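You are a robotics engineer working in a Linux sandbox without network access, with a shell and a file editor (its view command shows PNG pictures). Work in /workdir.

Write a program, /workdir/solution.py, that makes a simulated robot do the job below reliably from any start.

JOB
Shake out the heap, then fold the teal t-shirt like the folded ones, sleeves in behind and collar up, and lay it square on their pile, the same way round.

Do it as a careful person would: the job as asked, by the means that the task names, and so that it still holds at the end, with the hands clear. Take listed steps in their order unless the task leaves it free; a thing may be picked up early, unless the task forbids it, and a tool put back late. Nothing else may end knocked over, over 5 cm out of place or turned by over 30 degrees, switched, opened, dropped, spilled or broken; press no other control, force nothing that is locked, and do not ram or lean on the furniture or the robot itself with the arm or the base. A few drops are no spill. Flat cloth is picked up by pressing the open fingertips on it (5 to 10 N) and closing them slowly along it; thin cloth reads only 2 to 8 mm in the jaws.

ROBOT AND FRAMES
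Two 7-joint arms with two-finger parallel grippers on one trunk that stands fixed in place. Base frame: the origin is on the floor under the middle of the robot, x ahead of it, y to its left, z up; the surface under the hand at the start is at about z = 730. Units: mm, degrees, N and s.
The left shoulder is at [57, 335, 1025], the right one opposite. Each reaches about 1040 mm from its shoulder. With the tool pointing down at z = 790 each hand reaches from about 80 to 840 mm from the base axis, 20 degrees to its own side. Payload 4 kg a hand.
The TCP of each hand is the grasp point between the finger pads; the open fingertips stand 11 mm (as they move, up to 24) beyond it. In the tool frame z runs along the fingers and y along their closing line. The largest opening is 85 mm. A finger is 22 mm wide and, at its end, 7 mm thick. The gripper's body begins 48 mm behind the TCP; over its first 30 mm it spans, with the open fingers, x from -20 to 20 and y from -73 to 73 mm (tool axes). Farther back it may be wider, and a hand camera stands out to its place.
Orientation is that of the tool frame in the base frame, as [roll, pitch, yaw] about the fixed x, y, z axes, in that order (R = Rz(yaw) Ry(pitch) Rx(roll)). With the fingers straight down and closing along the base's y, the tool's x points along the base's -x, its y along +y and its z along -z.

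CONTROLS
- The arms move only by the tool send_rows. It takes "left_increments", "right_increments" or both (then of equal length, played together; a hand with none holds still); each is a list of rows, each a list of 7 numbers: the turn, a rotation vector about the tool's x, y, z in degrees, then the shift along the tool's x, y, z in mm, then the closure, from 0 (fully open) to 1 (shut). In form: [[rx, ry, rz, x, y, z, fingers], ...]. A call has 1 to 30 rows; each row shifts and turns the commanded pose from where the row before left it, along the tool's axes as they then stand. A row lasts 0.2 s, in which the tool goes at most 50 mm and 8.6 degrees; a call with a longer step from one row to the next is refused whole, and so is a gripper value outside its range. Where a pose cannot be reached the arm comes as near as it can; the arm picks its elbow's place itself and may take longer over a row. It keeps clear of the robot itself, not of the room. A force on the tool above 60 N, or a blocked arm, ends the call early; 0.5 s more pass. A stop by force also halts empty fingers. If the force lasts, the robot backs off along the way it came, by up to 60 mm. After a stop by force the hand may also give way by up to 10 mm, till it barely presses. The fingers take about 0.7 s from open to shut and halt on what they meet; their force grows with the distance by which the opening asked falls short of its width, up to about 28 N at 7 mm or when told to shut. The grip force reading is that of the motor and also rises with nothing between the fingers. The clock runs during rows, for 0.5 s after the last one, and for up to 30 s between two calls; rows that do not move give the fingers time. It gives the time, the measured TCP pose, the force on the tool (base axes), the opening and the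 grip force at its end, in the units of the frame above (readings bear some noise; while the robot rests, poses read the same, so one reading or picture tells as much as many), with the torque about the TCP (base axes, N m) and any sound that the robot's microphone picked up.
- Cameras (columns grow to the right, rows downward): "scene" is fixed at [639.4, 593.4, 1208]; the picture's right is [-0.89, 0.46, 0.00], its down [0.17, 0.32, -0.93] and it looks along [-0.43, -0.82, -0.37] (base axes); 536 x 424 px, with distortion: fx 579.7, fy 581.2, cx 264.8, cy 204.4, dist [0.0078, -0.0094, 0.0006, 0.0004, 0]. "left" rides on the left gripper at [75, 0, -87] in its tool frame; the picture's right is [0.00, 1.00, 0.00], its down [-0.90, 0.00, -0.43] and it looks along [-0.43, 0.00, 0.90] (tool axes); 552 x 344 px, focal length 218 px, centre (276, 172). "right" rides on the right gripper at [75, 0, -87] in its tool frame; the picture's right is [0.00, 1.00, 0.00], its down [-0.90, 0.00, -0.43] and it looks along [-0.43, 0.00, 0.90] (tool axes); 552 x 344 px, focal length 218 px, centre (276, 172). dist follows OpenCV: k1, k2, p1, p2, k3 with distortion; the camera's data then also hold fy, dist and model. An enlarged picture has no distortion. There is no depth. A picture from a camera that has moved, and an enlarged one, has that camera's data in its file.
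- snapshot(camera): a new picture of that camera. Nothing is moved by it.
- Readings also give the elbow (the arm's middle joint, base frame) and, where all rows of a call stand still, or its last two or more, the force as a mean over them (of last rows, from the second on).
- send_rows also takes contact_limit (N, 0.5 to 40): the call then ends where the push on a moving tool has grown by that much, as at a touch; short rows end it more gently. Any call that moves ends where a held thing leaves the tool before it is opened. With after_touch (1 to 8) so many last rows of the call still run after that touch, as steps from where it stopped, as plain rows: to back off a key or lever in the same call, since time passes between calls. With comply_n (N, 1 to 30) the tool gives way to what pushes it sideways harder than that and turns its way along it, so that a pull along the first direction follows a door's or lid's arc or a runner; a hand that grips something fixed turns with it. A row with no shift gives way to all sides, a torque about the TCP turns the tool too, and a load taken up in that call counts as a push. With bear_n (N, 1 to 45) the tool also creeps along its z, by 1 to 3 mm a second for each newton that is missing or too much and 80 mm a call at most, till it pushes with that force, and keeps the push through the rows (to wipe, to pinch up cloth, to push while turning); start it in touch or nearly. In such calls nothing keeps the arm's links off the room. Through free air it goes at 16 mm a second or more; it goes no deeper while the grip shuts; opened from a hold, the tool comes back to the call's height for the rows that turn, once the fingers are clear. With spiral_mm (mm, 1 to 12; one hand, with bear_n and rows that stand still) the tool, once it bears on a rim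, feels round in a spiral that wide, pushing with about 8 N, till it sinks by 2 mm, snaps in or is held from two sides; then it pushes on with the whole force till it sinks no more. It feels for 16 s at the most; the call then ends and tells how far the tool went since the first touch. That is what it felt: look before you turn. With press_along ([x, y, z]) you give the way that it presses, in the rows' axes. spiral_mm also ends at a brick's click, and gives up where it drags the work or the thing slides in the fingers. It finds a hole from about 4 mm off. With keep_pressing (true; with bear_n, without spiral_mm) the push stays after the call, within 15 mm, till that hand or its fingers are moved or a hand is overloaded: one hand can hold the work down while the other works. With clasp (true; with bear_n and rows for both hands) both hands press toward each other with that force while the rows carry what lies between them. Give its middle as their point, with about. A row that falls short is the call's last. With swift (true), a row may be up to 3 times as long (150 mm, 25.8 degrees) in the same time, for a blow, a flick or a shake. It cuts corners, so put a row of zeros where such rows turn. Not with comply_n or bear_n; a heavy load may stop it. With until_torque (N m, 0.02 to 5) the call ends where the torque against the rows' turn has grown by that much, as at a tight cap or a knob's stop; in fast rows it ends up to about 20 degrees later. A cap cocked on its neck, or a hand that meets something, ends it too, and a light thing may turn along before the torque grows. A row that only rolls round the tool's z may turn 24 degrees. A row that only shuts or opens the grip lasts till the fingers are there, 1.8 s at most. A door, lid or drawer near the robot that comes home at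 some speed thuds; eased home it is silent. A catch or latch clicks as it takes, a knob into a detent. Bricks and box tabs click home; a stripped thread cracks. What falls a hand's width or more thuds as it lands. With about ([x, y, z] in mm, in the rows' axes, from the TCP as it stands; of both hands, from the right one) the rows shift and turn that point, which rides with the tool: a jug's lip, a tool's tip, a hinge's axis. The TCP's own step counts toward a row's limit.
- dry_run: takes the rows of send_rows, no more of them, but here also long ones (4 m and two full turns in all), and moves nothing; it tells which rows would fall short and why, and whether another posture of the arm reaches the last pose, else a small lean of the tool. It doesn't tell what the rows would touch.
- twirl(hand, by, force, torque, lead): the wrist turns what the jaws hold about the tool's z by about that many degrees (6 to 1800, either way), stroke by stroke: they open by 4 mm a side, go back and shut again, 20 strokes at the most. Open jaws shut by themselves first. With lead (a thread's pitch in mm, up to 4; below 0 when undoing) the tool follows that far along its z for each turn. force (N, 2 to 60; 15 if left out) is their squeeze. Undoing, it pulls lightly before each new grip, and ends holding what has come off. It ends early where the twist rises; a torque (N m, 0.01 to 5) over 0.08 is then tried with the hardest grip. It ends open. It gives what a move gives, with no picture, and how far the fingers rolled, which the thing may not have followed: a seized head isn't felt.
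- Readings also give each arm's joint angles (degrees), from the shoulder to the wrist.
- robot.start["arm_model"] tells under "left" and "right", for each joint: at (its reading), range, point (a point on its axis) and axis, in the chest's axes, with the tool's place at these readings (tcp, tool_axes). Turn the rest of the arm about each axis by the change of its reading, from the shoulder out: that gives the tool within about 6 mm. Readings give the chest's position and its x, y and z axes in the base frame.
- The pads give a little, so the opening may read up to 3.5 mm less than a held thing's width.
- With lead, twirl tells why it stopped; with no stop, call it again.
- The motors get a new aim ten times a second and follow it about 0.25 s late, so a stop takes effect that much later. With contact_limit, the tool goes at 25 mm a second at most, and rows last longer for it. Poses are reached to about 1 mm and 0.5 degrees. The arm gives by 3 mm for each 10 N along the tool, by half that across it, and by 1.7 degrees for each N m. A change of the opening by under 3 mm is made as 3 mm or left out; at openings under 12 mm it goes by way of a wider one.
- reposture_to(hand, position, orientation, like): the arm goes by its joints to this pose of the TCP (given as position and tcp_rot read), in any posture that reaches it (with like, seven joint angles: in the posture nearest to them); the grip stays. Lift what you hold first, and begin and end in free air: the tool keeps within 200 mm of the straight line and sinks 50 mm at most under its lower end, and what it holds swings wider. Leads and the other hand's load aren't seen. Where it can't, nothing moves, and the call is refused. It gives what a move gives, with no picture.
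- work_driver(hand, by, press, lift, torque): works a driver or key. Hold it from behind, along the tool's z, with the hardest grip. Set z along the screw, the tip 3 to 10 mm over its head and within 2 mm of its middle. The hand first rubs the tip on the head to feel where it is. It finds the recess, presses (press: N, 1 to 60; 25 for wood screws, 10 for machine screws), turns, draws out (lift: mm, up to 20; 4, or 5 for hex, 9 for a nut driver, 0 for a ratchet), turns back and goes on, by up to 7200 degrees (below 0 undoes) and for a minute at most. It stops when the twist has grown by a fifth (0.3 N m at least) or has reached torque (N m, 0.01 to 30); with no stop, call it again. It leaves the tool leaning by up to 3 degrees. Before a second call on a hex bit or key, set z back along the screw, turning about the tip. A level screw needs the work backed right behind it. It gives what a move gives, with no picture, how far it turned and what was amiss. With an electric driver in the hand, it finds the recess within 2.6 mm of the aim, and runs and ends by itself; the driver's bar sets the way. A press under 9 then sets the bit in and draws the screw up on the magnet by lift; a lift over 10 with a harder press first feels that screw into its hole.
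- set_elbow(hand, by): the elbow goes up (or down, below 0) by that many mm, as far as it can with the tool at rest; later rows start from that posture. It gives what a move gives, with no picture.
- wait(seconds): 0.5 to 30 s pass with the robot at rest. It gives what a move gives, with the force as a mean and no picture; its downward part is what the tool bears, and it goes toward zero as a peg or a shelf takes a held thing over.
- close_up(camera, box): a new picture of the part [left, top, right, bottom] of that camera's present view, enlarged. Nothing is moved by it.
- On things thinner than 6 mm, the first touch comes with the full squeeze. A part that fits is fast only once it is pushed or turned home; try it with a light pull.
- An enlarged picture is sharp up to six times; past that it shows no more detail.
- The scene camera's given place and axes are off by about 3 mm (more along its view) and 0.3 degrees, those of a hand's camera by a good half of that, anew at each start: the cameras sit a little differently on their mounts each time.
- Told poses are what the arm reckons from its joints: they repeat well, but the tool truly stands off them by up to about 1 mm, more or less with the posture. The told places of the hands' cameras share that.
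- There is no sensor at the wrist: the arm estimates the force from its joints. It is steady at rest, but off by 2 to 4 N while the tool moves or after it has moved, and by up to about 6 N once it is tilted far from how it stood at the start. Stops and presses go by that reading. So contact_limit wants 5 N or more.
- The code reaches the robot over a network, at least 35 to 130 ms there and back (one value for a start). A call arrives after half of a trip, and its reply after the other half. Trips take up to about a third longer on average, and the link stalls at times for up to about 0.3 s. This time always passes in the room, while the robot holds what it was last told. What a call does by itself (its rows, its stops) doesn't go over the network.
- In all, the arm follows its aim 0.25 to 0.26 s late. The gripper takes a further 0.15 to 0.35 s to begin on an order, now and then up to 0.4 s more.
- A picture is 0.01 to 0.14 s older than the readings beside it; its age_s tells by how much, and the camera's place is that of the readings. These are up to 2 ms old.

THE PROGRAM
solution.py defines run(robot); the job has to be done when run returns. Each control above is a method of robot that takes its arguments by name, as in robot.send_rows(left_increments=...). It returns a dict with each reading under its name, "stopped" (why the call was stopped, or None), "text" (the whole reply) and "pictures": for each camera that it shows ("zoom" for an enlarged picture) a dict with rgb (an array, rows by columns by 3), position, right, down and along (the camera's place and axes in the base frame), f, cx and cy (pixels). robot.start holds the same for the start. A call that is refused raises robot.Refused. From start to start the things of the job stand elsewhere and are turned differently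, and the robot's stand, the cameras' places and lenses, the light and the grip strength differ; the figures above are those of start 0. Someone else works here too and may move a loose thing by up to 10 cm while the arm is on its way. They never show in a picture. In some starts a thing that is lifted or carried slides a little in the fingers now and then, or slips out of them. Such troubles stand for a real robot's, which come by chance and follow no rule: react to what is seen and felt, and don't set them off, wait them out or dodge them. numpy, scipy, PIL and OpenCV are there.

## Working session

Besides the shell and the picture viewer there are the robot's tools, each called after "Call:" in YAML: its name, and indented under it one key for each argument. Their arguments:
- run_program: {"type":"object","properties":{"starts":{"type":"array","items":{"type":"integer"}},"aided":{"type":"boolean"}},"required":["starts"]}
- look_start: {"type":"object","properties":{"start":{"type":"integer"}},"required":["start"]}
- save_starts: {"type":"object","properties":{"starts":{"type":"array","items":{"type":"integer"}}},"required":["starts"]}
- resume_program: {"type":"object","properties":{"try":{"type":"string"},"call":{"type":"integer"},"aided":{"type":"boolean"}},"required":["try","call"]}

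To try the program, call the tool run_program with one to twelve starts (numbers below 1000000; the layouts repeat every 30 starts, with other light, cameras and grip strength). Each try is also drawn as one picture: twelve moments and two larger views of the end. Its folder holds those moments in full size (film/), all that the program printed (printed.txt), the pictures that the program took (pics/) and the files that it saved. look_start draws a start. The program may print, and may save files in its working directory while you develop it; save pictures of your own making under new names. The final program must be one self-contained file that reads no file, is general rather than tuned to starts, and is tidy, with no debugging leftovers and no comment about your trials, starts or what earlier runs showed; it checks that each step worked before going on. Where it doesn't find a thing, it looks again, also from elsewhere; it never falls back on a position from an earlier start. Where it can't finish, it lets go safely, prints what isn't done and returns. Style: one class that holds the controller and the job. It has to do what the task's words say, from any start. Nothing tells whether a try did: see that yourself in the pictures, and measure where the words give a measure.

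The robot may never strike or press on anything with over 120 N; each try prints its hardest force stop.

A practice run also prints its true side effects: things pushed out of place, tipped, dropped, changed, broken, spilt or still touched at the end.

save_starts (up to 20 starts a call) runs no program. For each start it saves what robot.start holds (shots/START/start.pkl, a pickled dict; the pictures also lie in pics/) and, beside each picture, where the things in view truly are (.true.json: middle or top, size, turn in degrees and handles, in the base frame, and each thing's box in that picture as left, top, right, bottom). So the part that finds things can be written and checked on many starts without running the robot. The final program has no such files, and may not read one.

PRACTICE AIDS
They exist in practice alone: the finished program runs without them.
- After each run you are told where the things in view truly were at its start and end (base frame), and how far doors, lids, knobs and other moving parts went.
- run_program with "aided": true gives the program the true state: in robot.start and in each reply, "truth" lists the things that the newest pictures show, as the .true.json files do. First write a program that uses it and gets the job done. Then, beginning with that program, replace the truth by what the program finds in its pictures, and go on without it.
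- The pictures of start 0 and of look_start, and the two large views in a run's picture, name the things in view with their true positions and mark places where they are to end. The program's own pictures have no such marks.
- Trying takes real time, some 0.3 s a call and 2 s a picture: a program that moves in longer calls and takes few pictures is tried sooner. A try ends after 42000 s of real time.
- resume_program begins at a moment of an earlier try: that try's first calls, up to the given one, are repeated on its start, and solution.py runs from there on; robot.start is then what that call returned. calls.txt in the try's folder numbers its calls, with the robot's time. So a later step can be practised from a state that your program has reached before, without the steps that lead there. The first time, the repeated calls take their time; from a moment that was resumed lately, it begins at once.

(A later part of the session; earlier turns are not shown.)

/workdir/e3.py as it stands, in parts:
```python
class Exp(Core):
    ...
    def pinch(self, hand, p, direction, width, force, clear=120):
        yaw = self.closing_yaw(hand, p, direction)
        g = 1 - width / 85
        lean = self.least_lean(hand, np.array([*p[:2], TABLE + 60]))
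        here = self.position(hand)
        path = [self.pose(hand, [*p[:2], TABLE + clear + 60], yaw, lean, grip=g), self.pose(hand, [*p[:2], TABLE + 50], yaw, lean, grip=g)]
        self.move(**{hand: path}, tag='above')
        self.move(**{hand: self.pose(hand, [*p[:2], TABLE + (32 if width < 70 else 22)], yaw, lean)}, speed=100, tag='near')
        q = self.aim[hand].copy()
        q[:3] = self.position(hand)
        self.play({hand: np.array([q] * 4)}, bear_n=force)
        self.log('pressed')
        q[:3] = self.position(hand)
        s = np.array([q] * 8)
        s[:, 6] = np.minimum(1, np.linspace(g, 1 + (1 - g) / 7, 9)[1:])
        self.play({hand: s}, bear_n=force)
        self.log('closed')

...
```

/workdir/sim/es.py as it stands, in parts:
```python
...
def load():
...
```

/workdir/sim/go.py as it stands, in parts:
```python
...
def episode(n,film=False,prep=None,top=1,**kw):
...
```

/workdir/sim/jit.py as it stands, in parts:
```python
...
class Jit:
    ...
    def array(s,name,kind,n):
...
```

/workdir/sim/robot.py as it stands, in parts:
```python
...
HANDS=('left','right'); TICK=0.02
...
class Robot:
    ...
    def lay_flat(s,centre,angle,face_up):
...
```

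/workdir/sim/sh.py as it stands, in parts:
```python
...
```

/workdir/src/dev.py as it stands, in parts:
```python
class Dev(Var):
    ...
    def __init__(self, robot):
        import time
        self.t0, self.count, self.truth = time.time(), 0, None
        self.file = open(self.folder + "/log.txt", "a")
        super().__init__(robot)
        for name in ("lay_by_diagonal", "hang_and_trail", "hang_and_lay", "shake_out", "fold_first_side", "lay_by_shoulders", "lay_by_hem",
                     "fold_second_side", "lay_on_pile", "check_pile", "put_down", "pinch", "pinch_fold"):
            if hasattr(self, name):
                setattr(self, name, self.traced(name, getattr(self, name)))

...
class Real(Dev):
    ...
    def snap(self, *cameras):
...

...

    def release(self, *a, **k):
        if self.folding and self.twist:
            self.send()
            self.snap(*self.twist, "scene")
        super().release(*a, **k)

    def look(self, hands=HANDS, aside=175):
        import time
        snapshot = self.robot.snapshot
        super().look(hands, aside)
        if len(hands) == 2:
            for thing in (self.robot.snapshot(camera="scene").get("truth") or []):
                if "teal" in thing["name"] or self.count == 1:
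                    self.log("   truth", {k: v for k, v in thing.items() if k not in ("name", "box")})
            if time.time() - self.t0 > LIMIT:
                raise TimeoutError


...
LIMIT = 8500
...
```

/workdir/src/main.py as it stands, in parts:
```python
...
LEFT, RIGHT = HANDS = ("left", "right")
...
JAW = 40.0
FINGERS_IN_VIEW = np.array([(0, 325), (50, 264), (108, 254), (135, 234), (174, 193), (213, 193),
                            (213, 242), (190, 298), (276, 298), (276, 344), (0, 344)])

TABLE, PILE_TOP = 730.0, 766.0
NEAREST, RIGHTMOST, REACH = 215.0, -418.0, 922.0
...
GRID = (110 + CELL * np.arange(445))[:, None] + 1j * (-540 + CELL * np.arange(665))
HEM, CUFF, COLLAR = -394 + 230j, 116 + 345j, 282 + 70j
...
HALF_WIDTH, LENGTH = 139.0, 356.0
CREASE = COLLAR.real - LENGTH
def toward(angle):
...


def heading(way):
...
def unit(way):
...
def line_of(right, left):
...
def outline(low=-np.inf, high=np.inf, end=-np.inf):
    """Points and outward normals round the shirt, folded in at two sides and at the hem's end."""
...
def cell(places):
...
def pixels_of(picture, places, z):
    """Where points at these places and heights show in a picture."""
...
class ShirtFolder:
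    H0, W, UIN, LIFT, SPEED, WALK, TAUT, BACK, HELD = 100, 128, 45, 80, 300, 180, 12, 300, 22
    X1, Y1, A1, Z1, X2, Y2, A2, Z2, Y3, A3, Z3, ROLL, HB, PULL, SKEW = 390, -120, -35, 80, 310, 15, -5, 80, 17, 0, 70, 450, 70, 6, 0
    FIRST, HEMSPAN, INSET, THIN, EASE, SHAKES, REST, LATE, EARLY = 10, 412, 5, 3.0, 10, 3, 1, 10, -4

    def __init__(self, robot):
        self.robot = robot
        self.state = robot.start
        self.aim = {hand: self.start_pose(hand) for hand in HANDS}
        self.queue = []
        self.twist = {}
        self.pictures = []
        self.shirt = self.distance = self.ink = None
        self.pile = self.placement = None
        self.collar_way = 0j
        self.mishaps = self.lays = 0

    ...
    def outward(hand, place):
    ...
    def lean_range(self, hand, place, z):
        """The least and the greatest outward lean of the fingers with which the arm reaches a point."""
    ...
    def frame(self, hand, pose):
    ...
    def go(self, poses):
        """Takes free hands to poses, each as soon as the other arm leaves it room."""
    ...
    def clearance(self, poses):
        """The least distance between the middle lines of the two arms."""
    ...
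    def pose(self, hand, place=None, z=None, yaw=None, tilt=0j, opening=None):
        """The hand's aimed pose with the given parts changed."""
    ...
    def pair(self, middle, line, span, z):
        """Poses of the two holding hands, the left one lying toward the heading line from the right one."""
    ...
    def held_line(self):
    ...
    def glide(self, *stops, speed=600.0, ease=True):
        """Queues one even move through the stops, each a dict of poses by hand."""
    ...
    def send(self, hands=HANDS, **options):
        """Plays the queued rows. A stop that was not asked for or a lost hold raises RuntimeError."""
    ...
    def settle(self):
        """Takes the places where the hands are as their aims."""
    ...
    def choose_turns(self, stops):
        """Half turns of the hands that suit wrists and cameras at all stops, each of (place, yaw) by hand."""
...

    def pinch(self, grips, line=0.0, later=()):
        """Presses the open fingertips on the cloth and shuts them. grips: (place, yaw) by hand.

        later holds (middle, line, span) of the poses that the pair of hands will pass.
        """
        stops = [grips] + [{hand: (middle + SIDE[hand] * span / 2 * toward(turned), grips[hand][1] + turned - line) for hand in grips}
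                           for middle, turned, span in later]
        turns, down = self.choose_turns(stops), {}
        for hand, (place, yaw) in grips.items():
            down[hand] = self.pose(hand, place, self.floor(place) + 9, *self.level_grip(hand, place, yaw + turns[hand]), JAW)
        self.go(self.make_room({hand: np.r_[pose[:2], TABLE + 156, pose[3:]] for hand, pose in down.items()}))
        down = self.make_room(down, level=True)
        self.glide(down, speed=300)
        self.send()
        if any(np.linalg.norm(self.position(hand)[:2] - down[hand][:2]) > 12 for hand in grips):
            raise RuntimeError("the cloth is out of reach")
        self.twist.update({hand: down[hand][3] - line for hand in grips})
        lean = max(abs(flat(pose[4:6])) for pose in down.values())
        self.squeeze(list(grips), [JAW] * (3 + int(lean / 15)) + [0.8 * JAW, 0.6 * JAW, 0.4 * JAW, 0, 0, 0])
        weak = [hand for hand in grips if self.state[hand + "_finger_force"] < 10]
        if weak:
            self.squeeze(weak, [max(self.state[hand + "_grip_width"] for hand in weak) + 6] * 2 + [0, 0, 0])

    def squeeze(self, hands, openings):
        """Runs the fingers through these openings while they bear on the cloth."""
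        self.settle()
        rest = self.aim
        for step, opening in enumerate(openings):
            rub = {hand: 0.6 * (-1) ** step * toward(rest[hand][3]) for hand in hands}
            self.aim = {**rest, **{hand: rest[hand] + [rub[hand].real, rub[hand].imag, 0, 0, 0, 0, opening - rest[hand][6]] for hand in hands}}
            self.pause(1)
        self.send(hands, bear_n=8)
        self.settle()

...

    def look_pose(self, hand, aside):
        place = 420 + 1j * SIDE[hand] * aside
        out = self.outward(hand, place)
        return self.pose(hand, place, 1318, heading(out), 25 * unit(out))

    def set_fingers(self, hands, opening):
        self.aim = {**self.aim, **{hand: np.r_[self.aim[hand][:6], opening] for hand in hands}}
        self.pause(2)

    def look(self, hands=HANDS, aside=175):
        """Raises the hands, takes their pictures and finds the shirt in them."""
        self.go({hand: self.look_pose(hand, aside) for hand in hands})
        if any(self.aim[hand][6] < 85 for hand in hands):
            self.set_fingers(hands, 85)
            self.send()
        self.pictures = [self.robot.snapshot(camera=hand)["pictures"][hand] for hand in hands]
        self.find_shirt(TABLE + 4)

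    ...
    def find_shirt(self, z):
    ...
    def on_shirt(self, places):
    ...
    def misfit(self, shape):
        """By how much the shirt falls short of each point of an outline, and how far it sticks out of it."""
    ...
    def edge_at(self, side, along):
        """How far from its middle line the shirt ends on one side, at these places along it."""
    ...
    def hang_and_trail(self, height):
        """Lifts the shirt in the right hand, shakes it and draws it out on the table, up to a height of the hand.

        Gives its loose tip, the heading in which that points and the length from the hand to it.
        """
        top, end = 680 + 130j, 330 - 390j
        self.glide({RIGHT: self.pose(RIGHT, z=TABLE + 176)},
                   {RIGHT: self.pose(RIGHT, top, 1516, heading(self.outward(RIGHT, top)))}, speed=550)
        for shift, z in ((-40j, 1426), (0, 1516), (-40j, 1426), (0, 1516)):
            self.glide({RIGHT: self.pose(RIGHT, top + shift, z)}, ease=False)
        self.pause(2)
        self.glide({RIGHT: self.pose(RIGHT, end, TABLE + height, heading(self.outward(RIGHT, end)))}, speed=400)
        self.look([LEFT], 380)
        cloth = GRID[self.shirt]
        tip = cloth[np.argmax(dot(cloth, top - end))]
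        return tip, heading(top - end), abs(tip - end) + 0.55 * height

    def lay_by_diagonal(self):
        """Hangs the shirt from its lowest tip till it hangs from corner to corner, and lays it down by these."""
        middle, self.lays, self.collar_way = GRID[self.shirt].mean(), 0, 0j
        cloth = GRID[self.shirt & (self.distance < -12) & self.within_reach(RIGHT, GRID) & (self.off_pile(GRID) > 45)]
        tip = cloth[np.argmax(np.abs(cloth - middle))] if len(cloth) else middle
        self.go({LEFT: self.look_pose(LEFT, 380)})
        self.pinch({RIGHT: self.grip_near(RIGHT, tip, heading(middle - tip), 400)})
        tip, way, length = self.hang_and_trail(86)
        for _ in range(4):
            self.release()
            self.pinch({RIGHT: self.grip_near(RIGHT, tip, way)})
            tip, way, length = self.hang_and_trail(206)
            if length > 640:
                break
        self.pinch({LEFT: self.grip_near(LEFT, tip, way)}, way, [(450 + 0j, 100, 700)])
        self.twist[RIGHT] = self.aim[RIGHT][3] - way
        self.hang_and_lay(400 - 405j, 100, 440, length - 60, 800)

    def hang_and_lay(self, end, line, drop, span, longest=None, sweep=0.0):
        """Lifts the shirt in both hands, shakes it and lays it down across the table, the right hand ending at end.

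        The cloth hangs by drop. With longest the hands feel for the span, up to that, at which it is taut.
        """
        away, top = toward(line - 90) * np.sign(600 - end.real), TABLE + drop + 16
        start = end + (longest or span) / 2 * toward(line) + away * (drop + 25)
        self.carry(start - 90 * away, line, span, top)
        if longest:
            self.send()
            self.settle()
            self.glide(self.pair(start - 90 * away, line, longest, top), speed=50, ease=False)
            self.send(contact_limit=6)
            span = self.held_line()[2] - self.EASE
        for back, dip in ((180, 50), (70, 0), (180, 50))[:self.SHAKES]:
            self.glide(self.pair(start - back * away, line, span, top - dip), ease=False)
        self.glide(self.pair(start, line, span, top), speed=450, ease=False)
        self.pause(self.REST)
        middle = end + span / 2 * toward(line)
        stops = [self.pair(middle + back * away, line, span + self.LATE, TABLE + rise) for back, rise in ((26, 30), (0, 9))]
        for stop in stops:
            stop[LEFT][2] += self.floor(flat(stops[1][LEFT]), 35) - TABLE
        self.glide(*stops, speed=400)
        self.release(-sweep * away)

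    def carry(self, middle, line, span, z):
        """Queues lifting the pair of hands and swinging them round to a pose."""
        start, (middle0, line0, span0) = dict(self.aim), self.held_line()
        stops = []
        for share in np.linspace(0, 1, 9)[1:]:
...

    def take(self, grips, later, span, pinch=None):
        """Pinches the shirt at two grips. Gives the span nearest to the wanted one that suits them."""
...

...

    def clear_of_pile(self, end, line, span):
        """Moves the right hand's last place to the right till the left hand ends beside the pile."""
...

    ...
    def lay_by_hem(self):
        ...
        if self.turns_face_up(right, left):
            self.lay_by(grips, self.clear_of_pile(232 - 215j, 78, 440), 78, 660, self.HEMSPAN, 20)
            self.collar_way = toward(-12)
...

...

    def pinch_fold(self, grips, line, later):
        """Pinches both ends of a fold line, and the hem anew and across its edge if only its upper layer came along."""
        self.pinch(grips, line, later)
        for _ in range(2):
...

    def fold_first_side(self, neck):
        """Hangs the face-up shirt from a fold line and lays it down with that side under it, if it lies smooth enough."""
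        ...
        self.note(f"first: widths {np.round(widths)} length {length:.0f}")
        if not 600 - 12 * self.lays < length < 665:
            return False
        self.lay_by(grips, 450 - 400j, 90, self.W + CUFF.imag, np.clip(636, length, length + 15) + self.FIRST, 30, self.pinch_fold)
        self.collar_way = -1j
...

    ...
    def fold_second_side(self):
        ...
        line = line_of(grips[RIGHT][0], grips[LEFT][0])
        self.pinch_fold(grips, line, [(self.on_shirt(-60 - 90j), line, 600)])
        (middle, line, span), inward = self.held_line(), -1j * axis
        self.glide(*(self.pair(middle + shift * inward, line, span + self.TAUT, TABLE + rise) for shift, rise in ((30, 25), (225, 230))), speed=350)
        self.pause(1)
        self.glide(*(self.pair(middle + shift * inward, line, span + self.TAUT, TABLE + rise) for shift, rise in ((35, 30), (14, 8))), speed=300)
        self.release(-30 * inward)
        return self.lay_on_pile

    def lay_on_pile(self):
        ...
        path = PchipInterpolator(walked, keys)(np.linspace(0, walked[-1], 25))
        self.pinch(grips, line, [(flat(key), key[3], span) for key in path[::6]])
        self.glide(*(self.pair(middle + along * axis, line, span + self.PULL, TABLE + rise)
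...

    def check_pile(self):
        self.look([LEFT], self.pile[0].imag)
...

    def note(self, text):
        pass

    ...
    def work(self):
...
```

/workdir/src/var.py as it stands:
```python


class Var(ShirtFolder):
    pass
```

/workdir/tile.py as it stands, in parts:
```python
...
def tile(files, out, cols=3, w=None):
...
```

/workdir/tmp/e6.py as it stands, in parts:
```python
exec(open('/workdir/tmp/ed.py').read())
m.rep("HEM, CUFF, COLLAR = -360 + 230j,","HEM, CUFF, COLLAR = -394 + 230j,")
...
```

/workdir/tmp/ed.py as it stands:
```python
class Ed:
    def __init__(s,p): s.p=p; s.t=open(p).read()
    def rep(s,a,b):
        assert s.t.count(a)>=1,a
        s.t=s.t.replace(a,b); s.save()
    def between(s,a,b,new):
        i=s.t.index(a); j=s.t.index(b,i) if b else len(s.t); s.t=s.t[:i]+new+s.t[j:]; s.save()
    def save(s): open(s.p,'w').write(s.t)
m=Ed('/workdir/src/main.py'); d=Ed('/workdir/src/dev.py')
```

View /workdir/tmp/a.png

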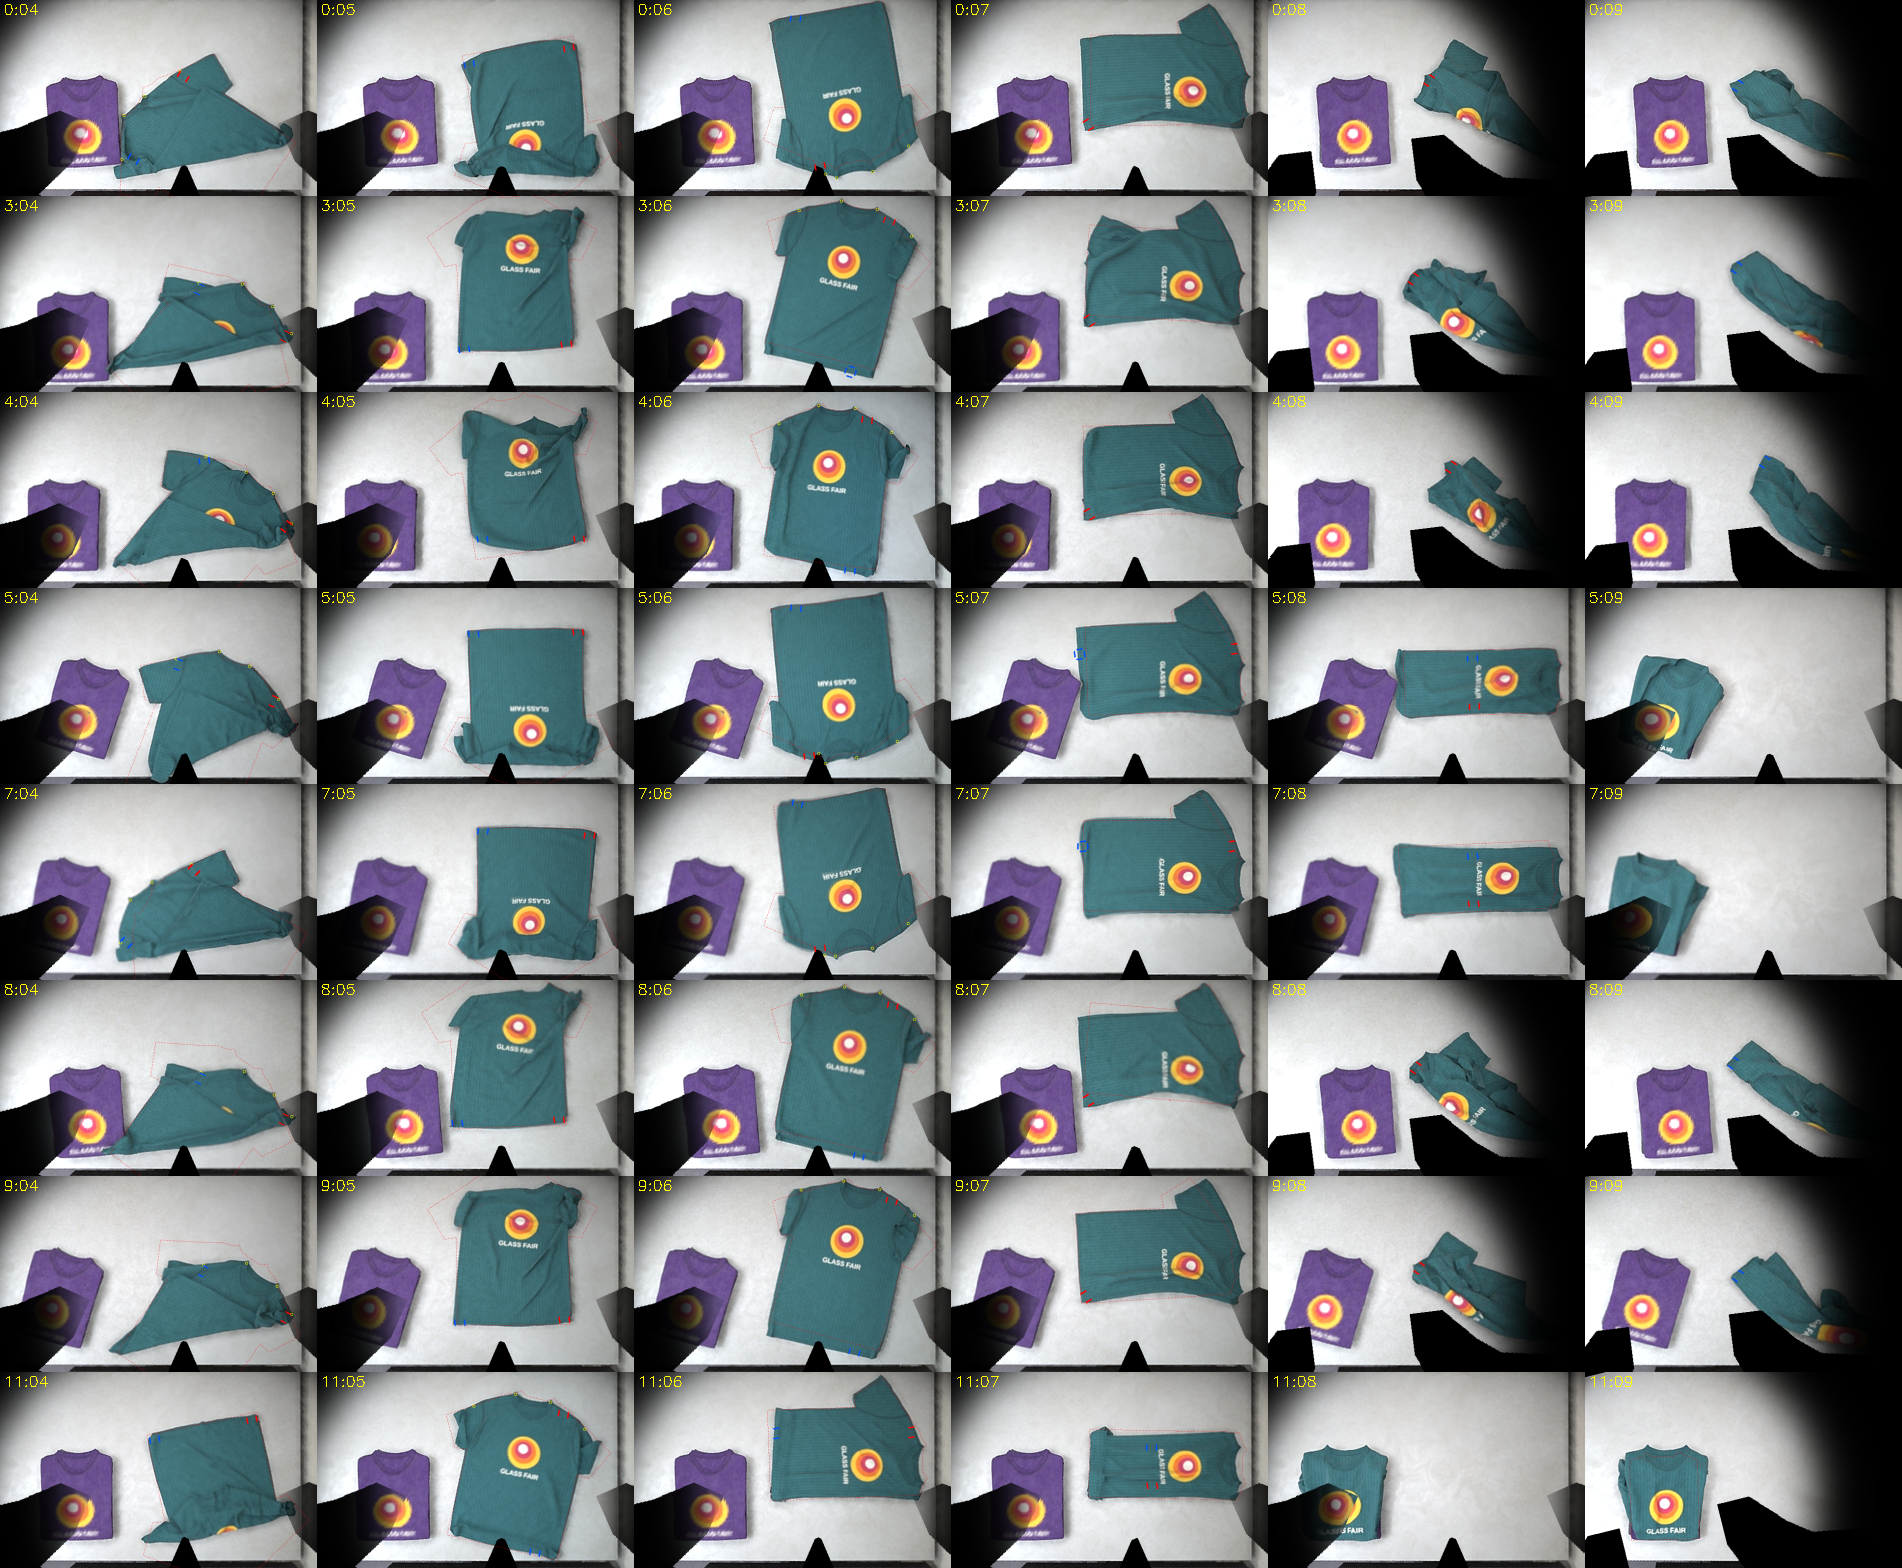

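```bash
cd /workdir; cat > tmp/cov.py <<'E'
import numpy as np,cv2,pickle,sys
sys.path.insert(0,'/workdir'); from tile import tile
G={}; exec(open('src/main.py').read(),G); globals().update(G)
class R: start=pickle.load(open('shots/0/start.pkl','rb'))
s=ShirtFolder(R); clear=cv2.fillPoly(np.ones((344,552),np.float32),[FINGERS_IN_VIEW,FINGERS_IN_VIEW*[-1,1]+[552,0]],0)
ims=[]
for cand in eval(sys.argv[1]):
    im=np.zeros((*GRID.shape,3),'u1'); poses={}
    for k,(hand,(place,z,tilt,dy)) in enumerate(zip(HANDS,cand)):
        out=s.outward(hand,place); pose=s.pose(hand,place,z,heading(out)+dy,tilt*unit(out)); F=s.frame(hand,pose); poses[hand]=pose
        p=dict(position=pose[:3]+F.apply([75,0,-111]),right=F.apply([0,1,0]),down=F.apply([-.9028,0,-.43]),along=F.apply([-.43,0,.9028]),f=218,cx=276,cy=172)
        im[...,k*2]=200*(cv2.remap(clear,pixels_of(p,GRID,734),None,cv2.INTER_LINEAR)>.99); print(hand,p['position'].round(),s.lean_range(hand,place,z),end=' ')
    print(s.clearance(poses).round())
    for pts in ([185-490j,1000-490j,1000+330j,185+330j],[215+230j,730+230j,730+720j,215+720j]): cv2.polylines(im,[np.round(cell(np.array(pts))[::-1].T).astype('i4')],True,(0,255,0),1)
    ims.append(np.ascontiguousarray(im[::-1,::-1]))
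tile(ims,'tmp/a.png',3)
E
python3 tmp/cov.py "[((420+175j,1318,25,0),(420-175j,1318,25,0)),((420+175j,1318,25,0),(420-110j,1318,25,0)),((380+175j,1318,25,0),(380-150j,1318,25,0)),((420+260j,1318,25,0),(420-90j,1318,25,0)),((420+330j,1318,25,0),(420-90j,1318,25,-15)),((400+330j,1318,25,0),(400-110j,1318,25,-25))]"
```

```text
left [ 439.  167. 1450.] (np.float64(21.0), np.float64(77.75)) right [ 439. -167. 1450.] (np.float64(21.0), np.float64(77.75)) 350.0
left [ 439.  167. 1450.] (np.float64(21.0), np.float64(77.75)) right [ 438.  -99. 1450.] (np.float64(21.5), np.float64(95.75)) 285.0
left [ 399.  166. 1450.] (np.float64(21.0), np.float64(60.25)) right [ 398. -140. 1450.] (np.float64(21.0), np.float64(64.75)) 325.0
left [ 441.  256. 1450.] (np.float64(21.0), np.float64(64.0)) right [ 437.  -78. 1450.] (np.float64(21.75), np.float64(96.75)) 350.0
left [ 441.  330. 1450.] (np.float64(21.0), np.float64(61.25)) right [ 446.  -96. 1449.] (np.float64(21.75), np.float64(96.75)) 420.0
left [ 421.  330. 1450.] (np.float64(21.25), np.float64(54.75)) right [ 430. -128. 1447.] (np.float64(21.25), np.float64(95.0)) 440.0
```

View /workdir/tmp/a.png

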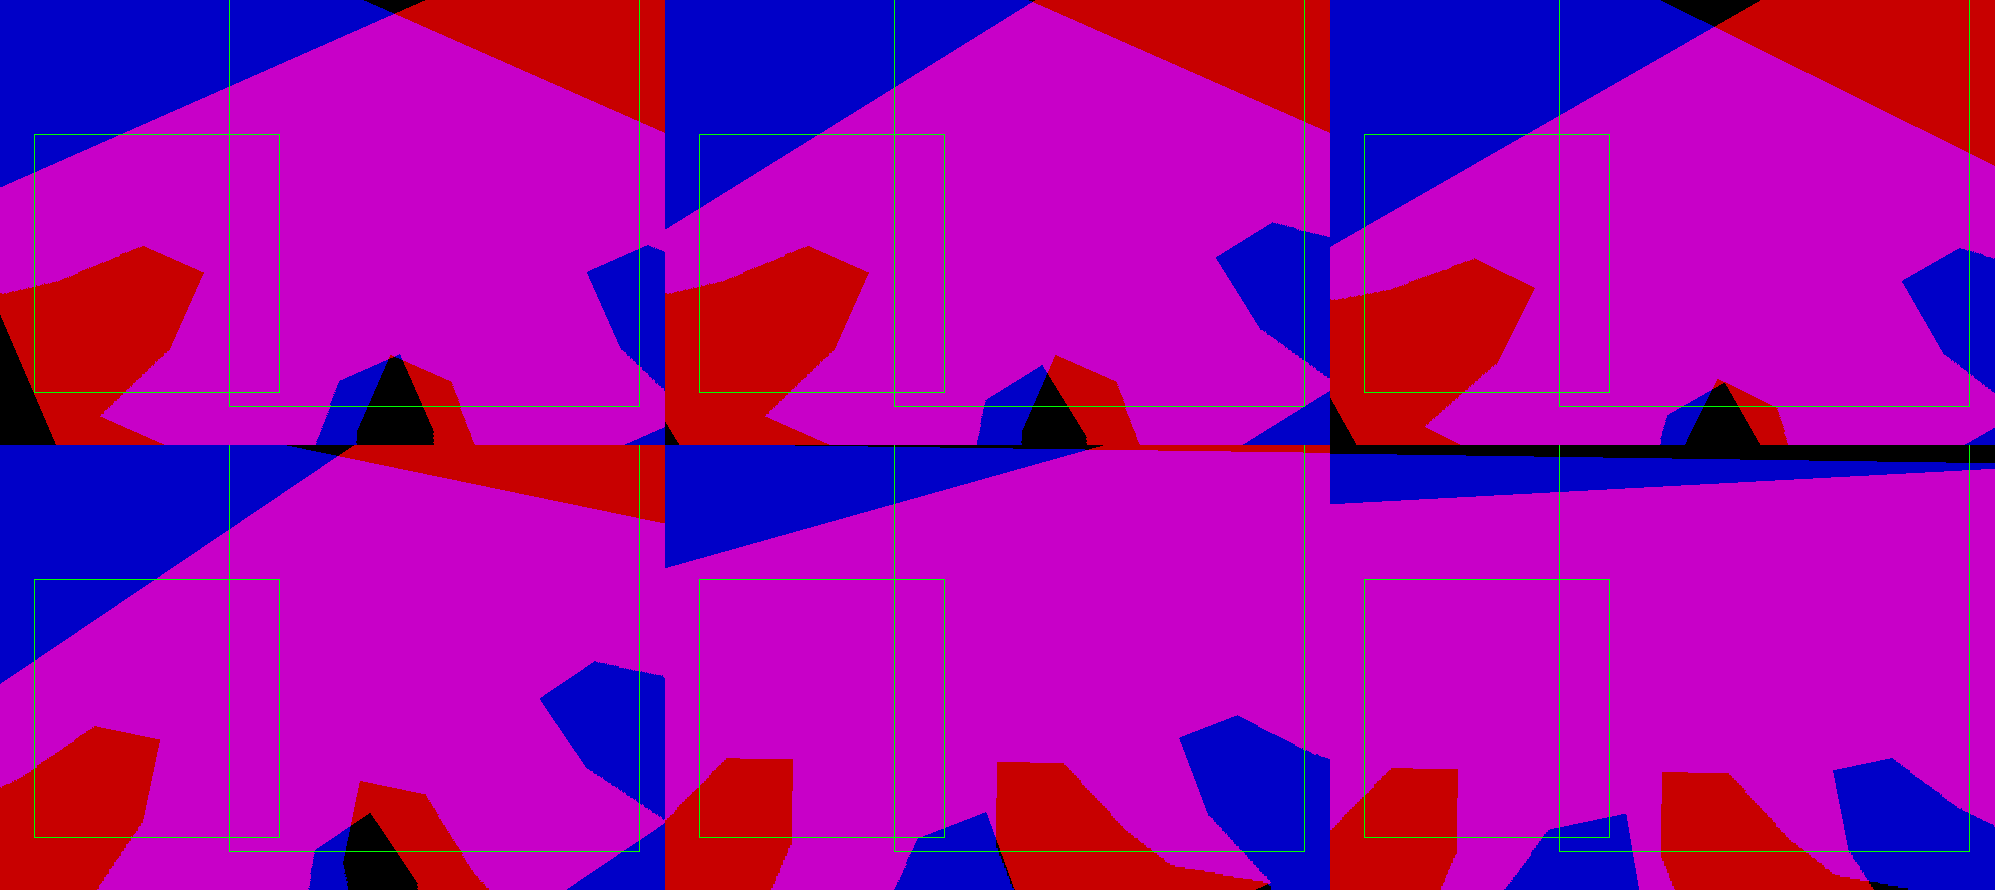

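```bash
cd /workdir; python3 tmp/cov.py "[((420+370j,1318,25,-5),(420-120j,1318,25,-12)),((420+380j,1318,25,0),(420-120j,1318,25,-8)),((430+380j,1318,25,-7),(420-140j,1318,25,-10))]"; cd sim; python3 es.py /workdir/tmp/es1.jsonl show
```

```text
left [ 441.  365. 1450.] (np.float64(21.0), np.float64(61.75)) right [ 445. -123. 1450.] (np.float64(21.5), np.float64(95.5)) 490.0
left [ 441.  383. 1450.] (np.float64(21.0), np.float64(62.25)) right [ 443. -119. 1450.] (np.float64(21.5), np.float64(95.5)) 500.0
left [ 452.  373. 1450.] (np.float64(21.0), np.float64(66.0)) right [ 444. -142. 1450.] (np.float64(21.25), np.float64(95.0)) 519.0
34 [np.float64(41.6)]
dict(UIN=44,BACK=220,HB=85,H0=105,ROLL=335,LIFT=100,SKEW=30,X1=385,Y1=-140,A1=-48,Z1=102,X2=280,Y2=-10,A2=-15,Z2=102,Y3=8,A3=0,Z3=62,PULL=11,SPEED=350)
{'UIN': 10.0, 'BACK': 54.0, 'HB': 24.0, 'H0': 35.0, 'ROLL': 100.0, 'LIFT': 38.0, 'SKEW': 49.0, 'X1': 46.0, 'Y1': 54.0, 'A1': 18.0, 'Z1': 36.0, 'X2': 43.0, 'Y2': 32.0, 'A2': 16.0, 'Z2': 36.0, 'Y3': 18.0, 'A3': 8.0, 'Z3': 20.0, 'PULL': 6.0, 'SPEED': 81.0}
n {3: np.float64(44.1), 5: np.float64(29.2), 10: np.float64(34.7), 11: np.float64(42.0), 18: np.float64(75.2), 25: np.float64(36.4)}
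lay {None: np.float64(29.3), 1: np.float64(68.2), 2: np.float64(31.4)}
bend {9: np.float64(46.6), 13: np.float64(35.9)}
```

View /workdir/tmp/a.png

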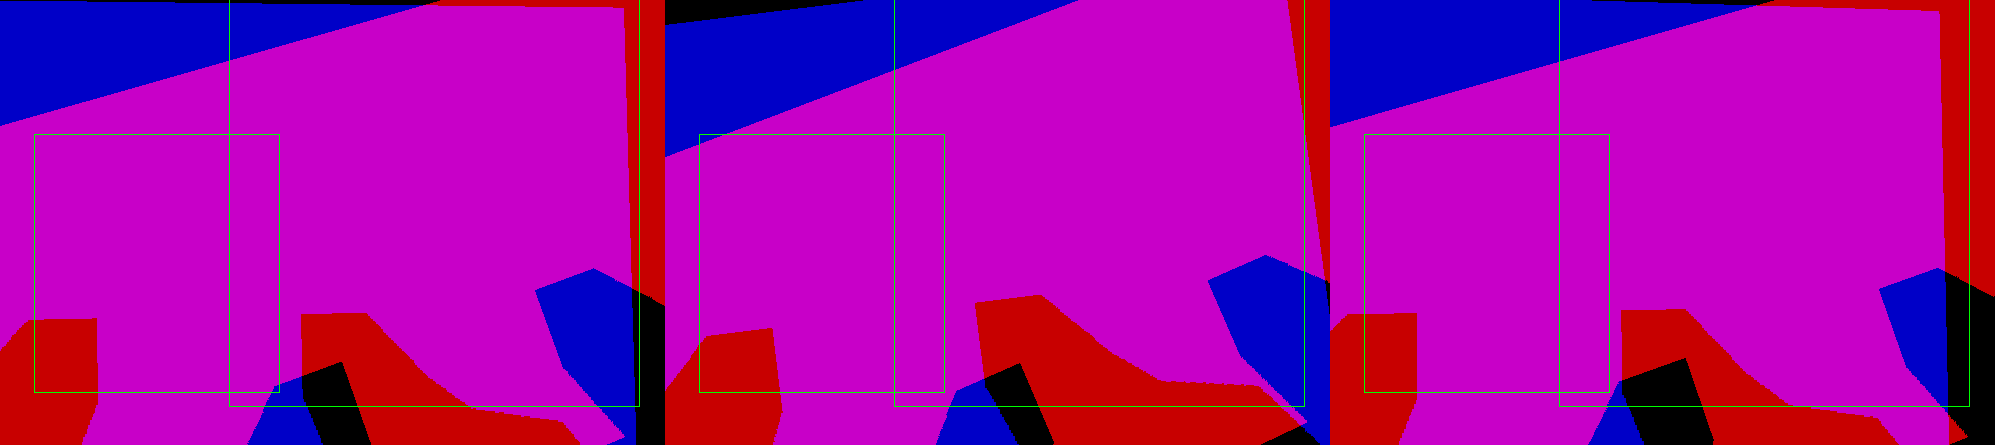

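```bash
cd /workdir; python3 tmp/cov.py "[((420+330j,1318,25,0),(420-75j,1318,25,-19)),((425+320j,1318,25,0),(415-75j,1318,25,-17)),((420+335j,1318,25,0),(410-60j,1318,25,-18))]"
```

```text
left [ 441.  330. 1450.] (np.float64(21.0), np.float64(61.25)) right [ 448.  -85. 1449.] (np.float64(22.0), np.float64(97.25)) 405.0
left [ 446.  319. 1450.] (np.float64(21.0), np.float64(63.25)) right [ 443.  -82. 1449.] (np.float64(21.75), np.float64(97.0)) 395.0
left [ 441.  335. 1450.] (np.float64(21.0), np.float64(61.25)) right [ 438.  -67. 1449.] (np.float64(22.0), np.float64(97.5)) 395.0
```

View /workdir/tmp/a.png

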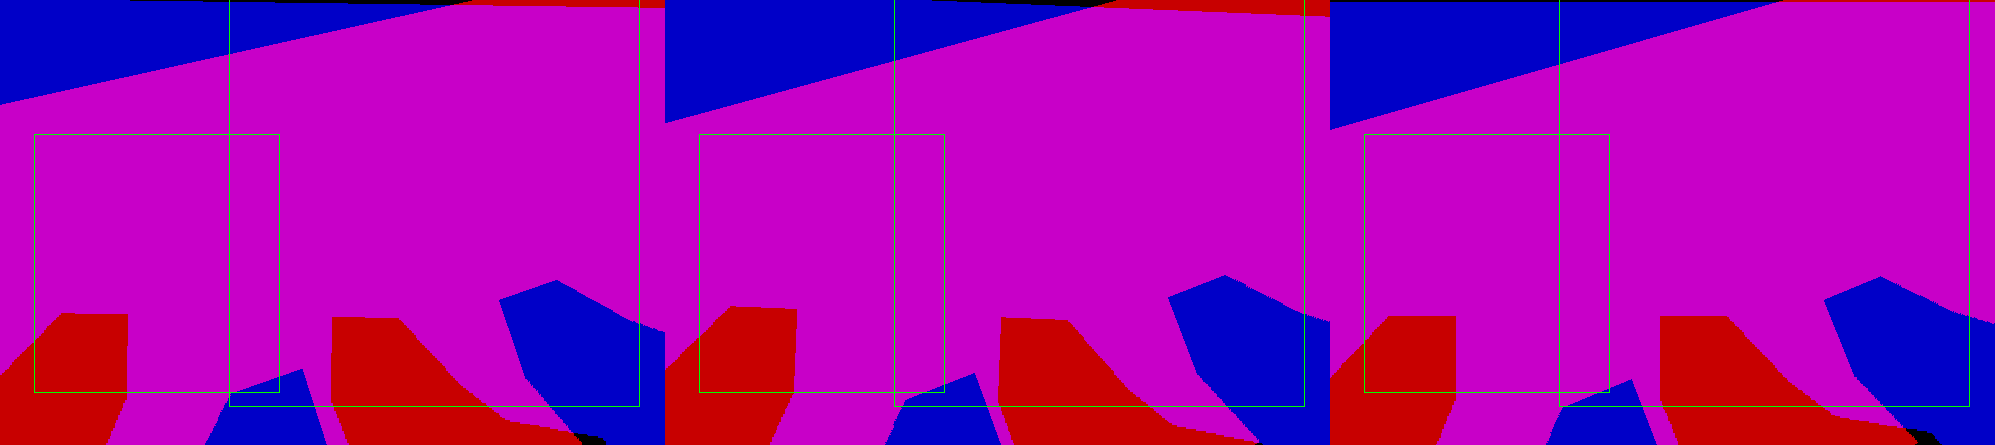

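```bash
cd /workdir; python3 - <<'E'
exec(open('/workdir/tmp/ed.py').read())
m.rep("TABLE, PILE_TOP =","LOOKOUTS = {LEFT: (420 + 330j, 0), RIGHT: (420 - 75j, 17)}\n\nTABLE, PILE_TOP =")
m.rep("(276, 344), (0, 344)])\n\nLOOK","(276, 344), (0, 344)])\nLOOK")
m.between("    def look_pose(","    def set_fingers","""    def look_pose(self, hand, shift=0j):
        place, yaw = LOOKOUTS[hand]
        return self.pose(hand, place + shift, 1318, yaw, 25 * unit(self.outward(hand, place + shift)))

""")
m.rep("def look(self, hands=HANDS, aside=175):","def look(self, hands=HANDS, shift=0j):"); m.rep("self.look_pose(hand, aside)","self.look_pose(hand, shift)")
m.rep("self.look([LEFT], 380)","self.look([LEFT])"); m.rep("self.look_pose(LEFT, 380)","self.look_pose(LEFT)")
d.rep("def look(self, hands=HANDS, aside=175):","def look(self, hands=HANDS, shift=0j):"); d.rep("super().look(hands, aside)","super().look(hands, shift)")
m.between("        start = end + (longest or span)","        for back, dip in","""        start = end + (longest or span) / 2 * toward(line) + away * (drop + 25)
        self.carry(start - 200 * away, line, span, top)
        if longest:
            span = self.pull_taut(longest)
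        start = end + span / 2 * toward(line) + away * (drop + 25)
""")
m.rep("for back, dip in ((180, 50), (70, 0), (180, 50))[:self.SHAKES]:","for back, dip in ((70, 0), (180, 50)):")
m.rep("self.carry(start - 200 * away, line, span, top)","self.carry(start - 200 * away, line, span, top - 20)")
m.rep("    def carry(self","""    def pull_taut(self, longest):
        \"\"\"Moves the hands apart till the cloth between them pulls back. Gives a span at which it is taut.\"\"\"
        self.send()
        (middle, line, span), z = self.held_line(), self.aim[RIGHT][2]
        self.settle()
        self.glide(self.pair(middle, line, longest, z), speed=50, ease=False)
        self.send(contact_limit=6)
        self.note(f"taut from {span:.0f} at {self.held_line()[2]:.0f}")
        return max(self.held_line()[2] - self.EASE, span)

    def carry(self""")
m.between("    def take(self","    def clear_of_pile","""    def take(self, grips, later, span):
        \"\"\"Pinches the shirt at two grips. Gives the span nearest to the wanted one that suits them.\"\"\"
        self.pinch(grips, line_of(grips[RIGHT][0], grips[LEFT][0]), [(middle, line, span) for middle, line in later])
        self.lays += 1
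        return np.clip(span, *(self.held_line()[2] + np.array([-40, 70]))) + self.EARLY

    def lay_by(self, grips, end, line, drop, span, longest=None, sweep=0.0):
        \"\"\"Takes the shirt at two grips and lays it down anew.\"\"\"
        middle = end + span / 2 * toward(line)
        span = self.take(grips, [(middle + along * np.sign(600 - end.real), line) for along in (0, drop)], span)
        self.hang_and_lay(end, line, drop, span, longest, sweep)

""")
m.rep("self.HEMSPAN, 20)","self.HEMSPAN, sweep=20)")
m.between("    def pinch_fold","    def fold_first_side","")
m.rep("np.clip(636, length, length + 15) + self.FIRST, 30, self.pinch_fold)","length + 15, 715, 30)")
m.rep("self.pinch_fold(grips, line,","self.pinch(grips, line,")
m.rep("if not 600 - 12 * self.lays < length < 665:","if not 595 - 12 * self.lays < length < 675:")
m.between("        self.glide(*(self.pair(middle + shift * inward, line, span + self.TAUT, TABLE + rise) for shift, rise in ((30","        self.release(-30 * inward)","""        self.glide(*(self.pair(middle + shift * inward + gain / 2 * toward(line), line, span + gain, TABLE + rise) for shift, rise, gain in ((30, 25, 0), (225, 230, 15))), speed=350)
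        middle, span = middle + 8 * toward(line), self.pull_taut(span + 95)
        self.glide(*(self.pair(middle + shift * inward, line, span, TABLE + rise) for shift, rise in ((35, 30), (self.SHORT, 8))), speed=300)
""")
m.between("    FIRST, HEMSPAN","\n    def __init__","    HEMSPAN, INSET, EASE, REST, LATE, EARLY, SHORT, PRESS = 412, 5, 10, 1, 10, -4, 12, 8\n")
m.rep("def pinch(self, grips, line=0.0, later=()):","def pinch(self, grips, line=0.0, later=(), force=8):")
m.rep("[0.8 * JAW, 0.6 * JAW, 0.4 * JAW, 0, 0, 0])","[0.8 * JAW, 0.6 * JAW, 0.4 * JAW, 0, 0, 0], force)")
m.rep("def squeeze(self, hands, openings):","def squeeze(self, hands, openings, force=8):"); m.rep("bear_n=8)","bear_n=force)")
m.rep("for key in path[::6]])","for key in path[::6]], self.PRESS)")
d.rep("""def squeeze(self, hands, openings):
        super().squeeze(hands, openings)""","""def squeeze(self, hands, *a):
        super().squeeze(hands, *a)""")
d.rep(', "pinch_fold"',', "pat"')
m.between("    def check_pile","    def note","""    def measure_packet(self):
        self.look([LEFT], self.pile[0] + self.pile[1] * 100 - 470 - 330j)
        self.find_shirt(PILE_TOP + 12)
        self.placement = self.pile
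        along = np.linspace(CREASE + 20, 225, 8)
        cloth = self.cloth(self.pile)
        self.note(f"pile: x {cloth.real.min() - CREASE:.0f} {cloth.real.max() - COLLAR.real:.0f} R {np.round(self.edge_at(-1, along))} L {np.round(self.edge_at(1, along))}")
        self.misfit(outline(-HALF_WIDTH, HALF_WIDTH, CREASE))

    def pat(self, side, places):
        \"\"\"Nudges what hangs over one side of the pile back onto it with the open fingers, at these places along it.\"\"\"
        yaw = heading(self.pile[1]) + 90
        yaw += self.choose_turns([{LEFT: (self.on_shirt(places[0] + 1j * side * HALF_WIDTH), yaw)}])[LEFT]
        stroke = [(70, 70), (60, -28), (22, -24), (14, 1), (2, 2), (30, 8), (70, 70)]
        stops = [{LEFT: self.pose(LEFT, self.on_shirt(along + 1j * side * (HALF_WIDTH + out)), PILE_TOP + rise - 13, yaw, opening=85)}
                 for along in places for out, rise in stroke]
        self.go({LEFT: stops[0][LEFT] + [0, 0, 60, 0, 0, 0, 0]})
        for stop in stops:
            self.glide(stop, speed=250, ease=False)

    def check_pile(self):
        self.measure_packet()
        along = np.arange(CREASE + 100, 235, 6)
        for side in (1, -1):
            over = along[self.edge_at(side, along) > HALF_WIDTH + 9]
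            if len(over) > 2:
                self.pat(side, np.clip(over.mean(), along[0] + 60, along[-1] - 45) + np.array([-23, 23]))
        if self.queue:
            self.measure_packet()
        return None

""")
d.rep("""            if time.time() - self.t0 > LIMIT:""","""            if time.time() - self.t0 > LIMIT + 1500 * self.folding:""")
d.rep("""    def release(self, *a""","""    def glide(self, *stops, **k):
        if len(stops) == 25:
            self.send()
            self.snap(*HANDS, "scene")
        super().glide(*stops, **k)

    def release(self, *a""")
E
grep -n "SHAKES\|TAUT\|FIRST\|THIN" src/main.py; cd sim; python3 es.py /workdir/tmp/es1.jsonl show; time (CLS=Real python3 go.py "[3]" 2>&1 | tail -5); grep -E "##|taut|first|second|strip|pile:|XX|>> (lay|fold|pat)" ../tmp/sim/3/log.txt | cut -c1-200
```

```text
122:    H0, W, UIN, LIFT, SPEED, WALK, TAUT, BACK, HELD = 100, 128, 45, 80, 300, 180, 12, 300, 22
59 [np.float64(41.1)]
dict(UIN=44,BACK=220,HB=85,H0=105,ROLL=335,LIFT=100,SKEW=30,X1=385,Y1=-140,A1=-48,Z1=102,X2=280,Y2=-10,A2=-15,Z2=102,Y3=8,A3=0,Z3=62,PULL=11,SPEED=350)
{'UIN': 10.0, 'BACK': 54.0, 'HB': 24.0, 'H0': 35.0, 'ROLL': 100.0, 'LIFT': 38.0, 'SKEW': 49.0, 'X1': 46.0, 'Y1': 54.0, 'A1': 18.0, 'Z1': 36.0, 'X2': 43.0, 'Y2': 32.0, 'A2': 16.0, 'Z2': 36.0, 'Y3': 18.0, 'A3': 8.0, 'Z3': 20.0, 'PULL': 6.0, 'SPEED': 81.0}
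n {3: np.float64(43.2), 5: np.float64(39.4), 10: np.float64(38.5), 11: np.float64(44.3), 18: np.float64(70.8), 25: np.float64(37.4)}
lay {None: np.float64(29.3), 1: np.float64(64.4), 2: np.float64(36.2)}
bend {9: np.float64(44.2), 13: np.float64(36.9)}
The shirt is not folded on the pile: the right hand is empty.
3 {'ok': False, 'edges': [-27.0, -126.0, -585.0, -511.0], 'neck': [-130.0, -412.0], 'up': -0.16, 'top': 0.4, 'wob': 0, 'zmax': 860, 't': 558, 'awake': 86, 'calls': 162} 201s []
[    1 c  12.2] >> lay_on_pile 
[    1 c  12.2] strip: widths [127. 126.] slants [ 0.007 -0.008] strays [ 6. 10.] crease -95
real	3m37.713s
user	2m20.748s
sys	0m1.305s
```

```bash
cd /workdir/sim; cat > fl.py <<'E'
from go import *
def prep(r,s):
    r.lay_flat(np.array([600,-100])+r.rs.uniform(-10,10,2),-12+r.rs.uniform(-3,3),True); s.collar_way=1+0j; s.lay_heap_out=s.shake_out; G['MOST_STEPS']=4; s.work()
for n in eval(sys.argv[1]): episode(n,prep=prep,heap=False,cloth=dict(bend=11))
E
time python3 fl.py "[33]"; grep -E "##|taut|first|second|strip|pile:|XX|>> (lay|fold|pat)" ../tmp/sim/33/log.txt | cut -c1-200; cd ..; python3 tmp/sh.py tmp/sim/%d "[33]" 4 "0:8"
```

```text
The shirt is not folded on the pile: it ran out of tries.
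33 {'ok': False, 'edges': [-6.0, 355.0, -721.0, -368.0], 'neck': [468.0, -626.0], 'up': 1.0, 'top': 1.0, 'wob': 68, 'zmax': 762, 't': 152, 'awake': 39, 'calls': 36} 23s []
[    1 c  11.9] >> fold_first_side ((869-162j),)
[    1 c  11.9] first: widths [229. 232.] length 594
[    1 c  11.9] >> lay_by_hem 
[    6 c  50.0] >> fold_first_side ((877-217j),)
[    6 c  50.0] first: widths [229. 226.] length 588
[    9 c  70.7] taut from 599 at 670
[   12 c  89.3] >> fold_second_side 
[   12 c  89.3] second: width 126 stray 154 neck -36 True
[   13 c  89.3] >> lay_by_shoulders (array([410-349j, 756-319j ]),)
[   19 c 127.5] >> lay_by_hem 
real	0m24.478s
user	0m16.089s
sys	0m0.282s
```

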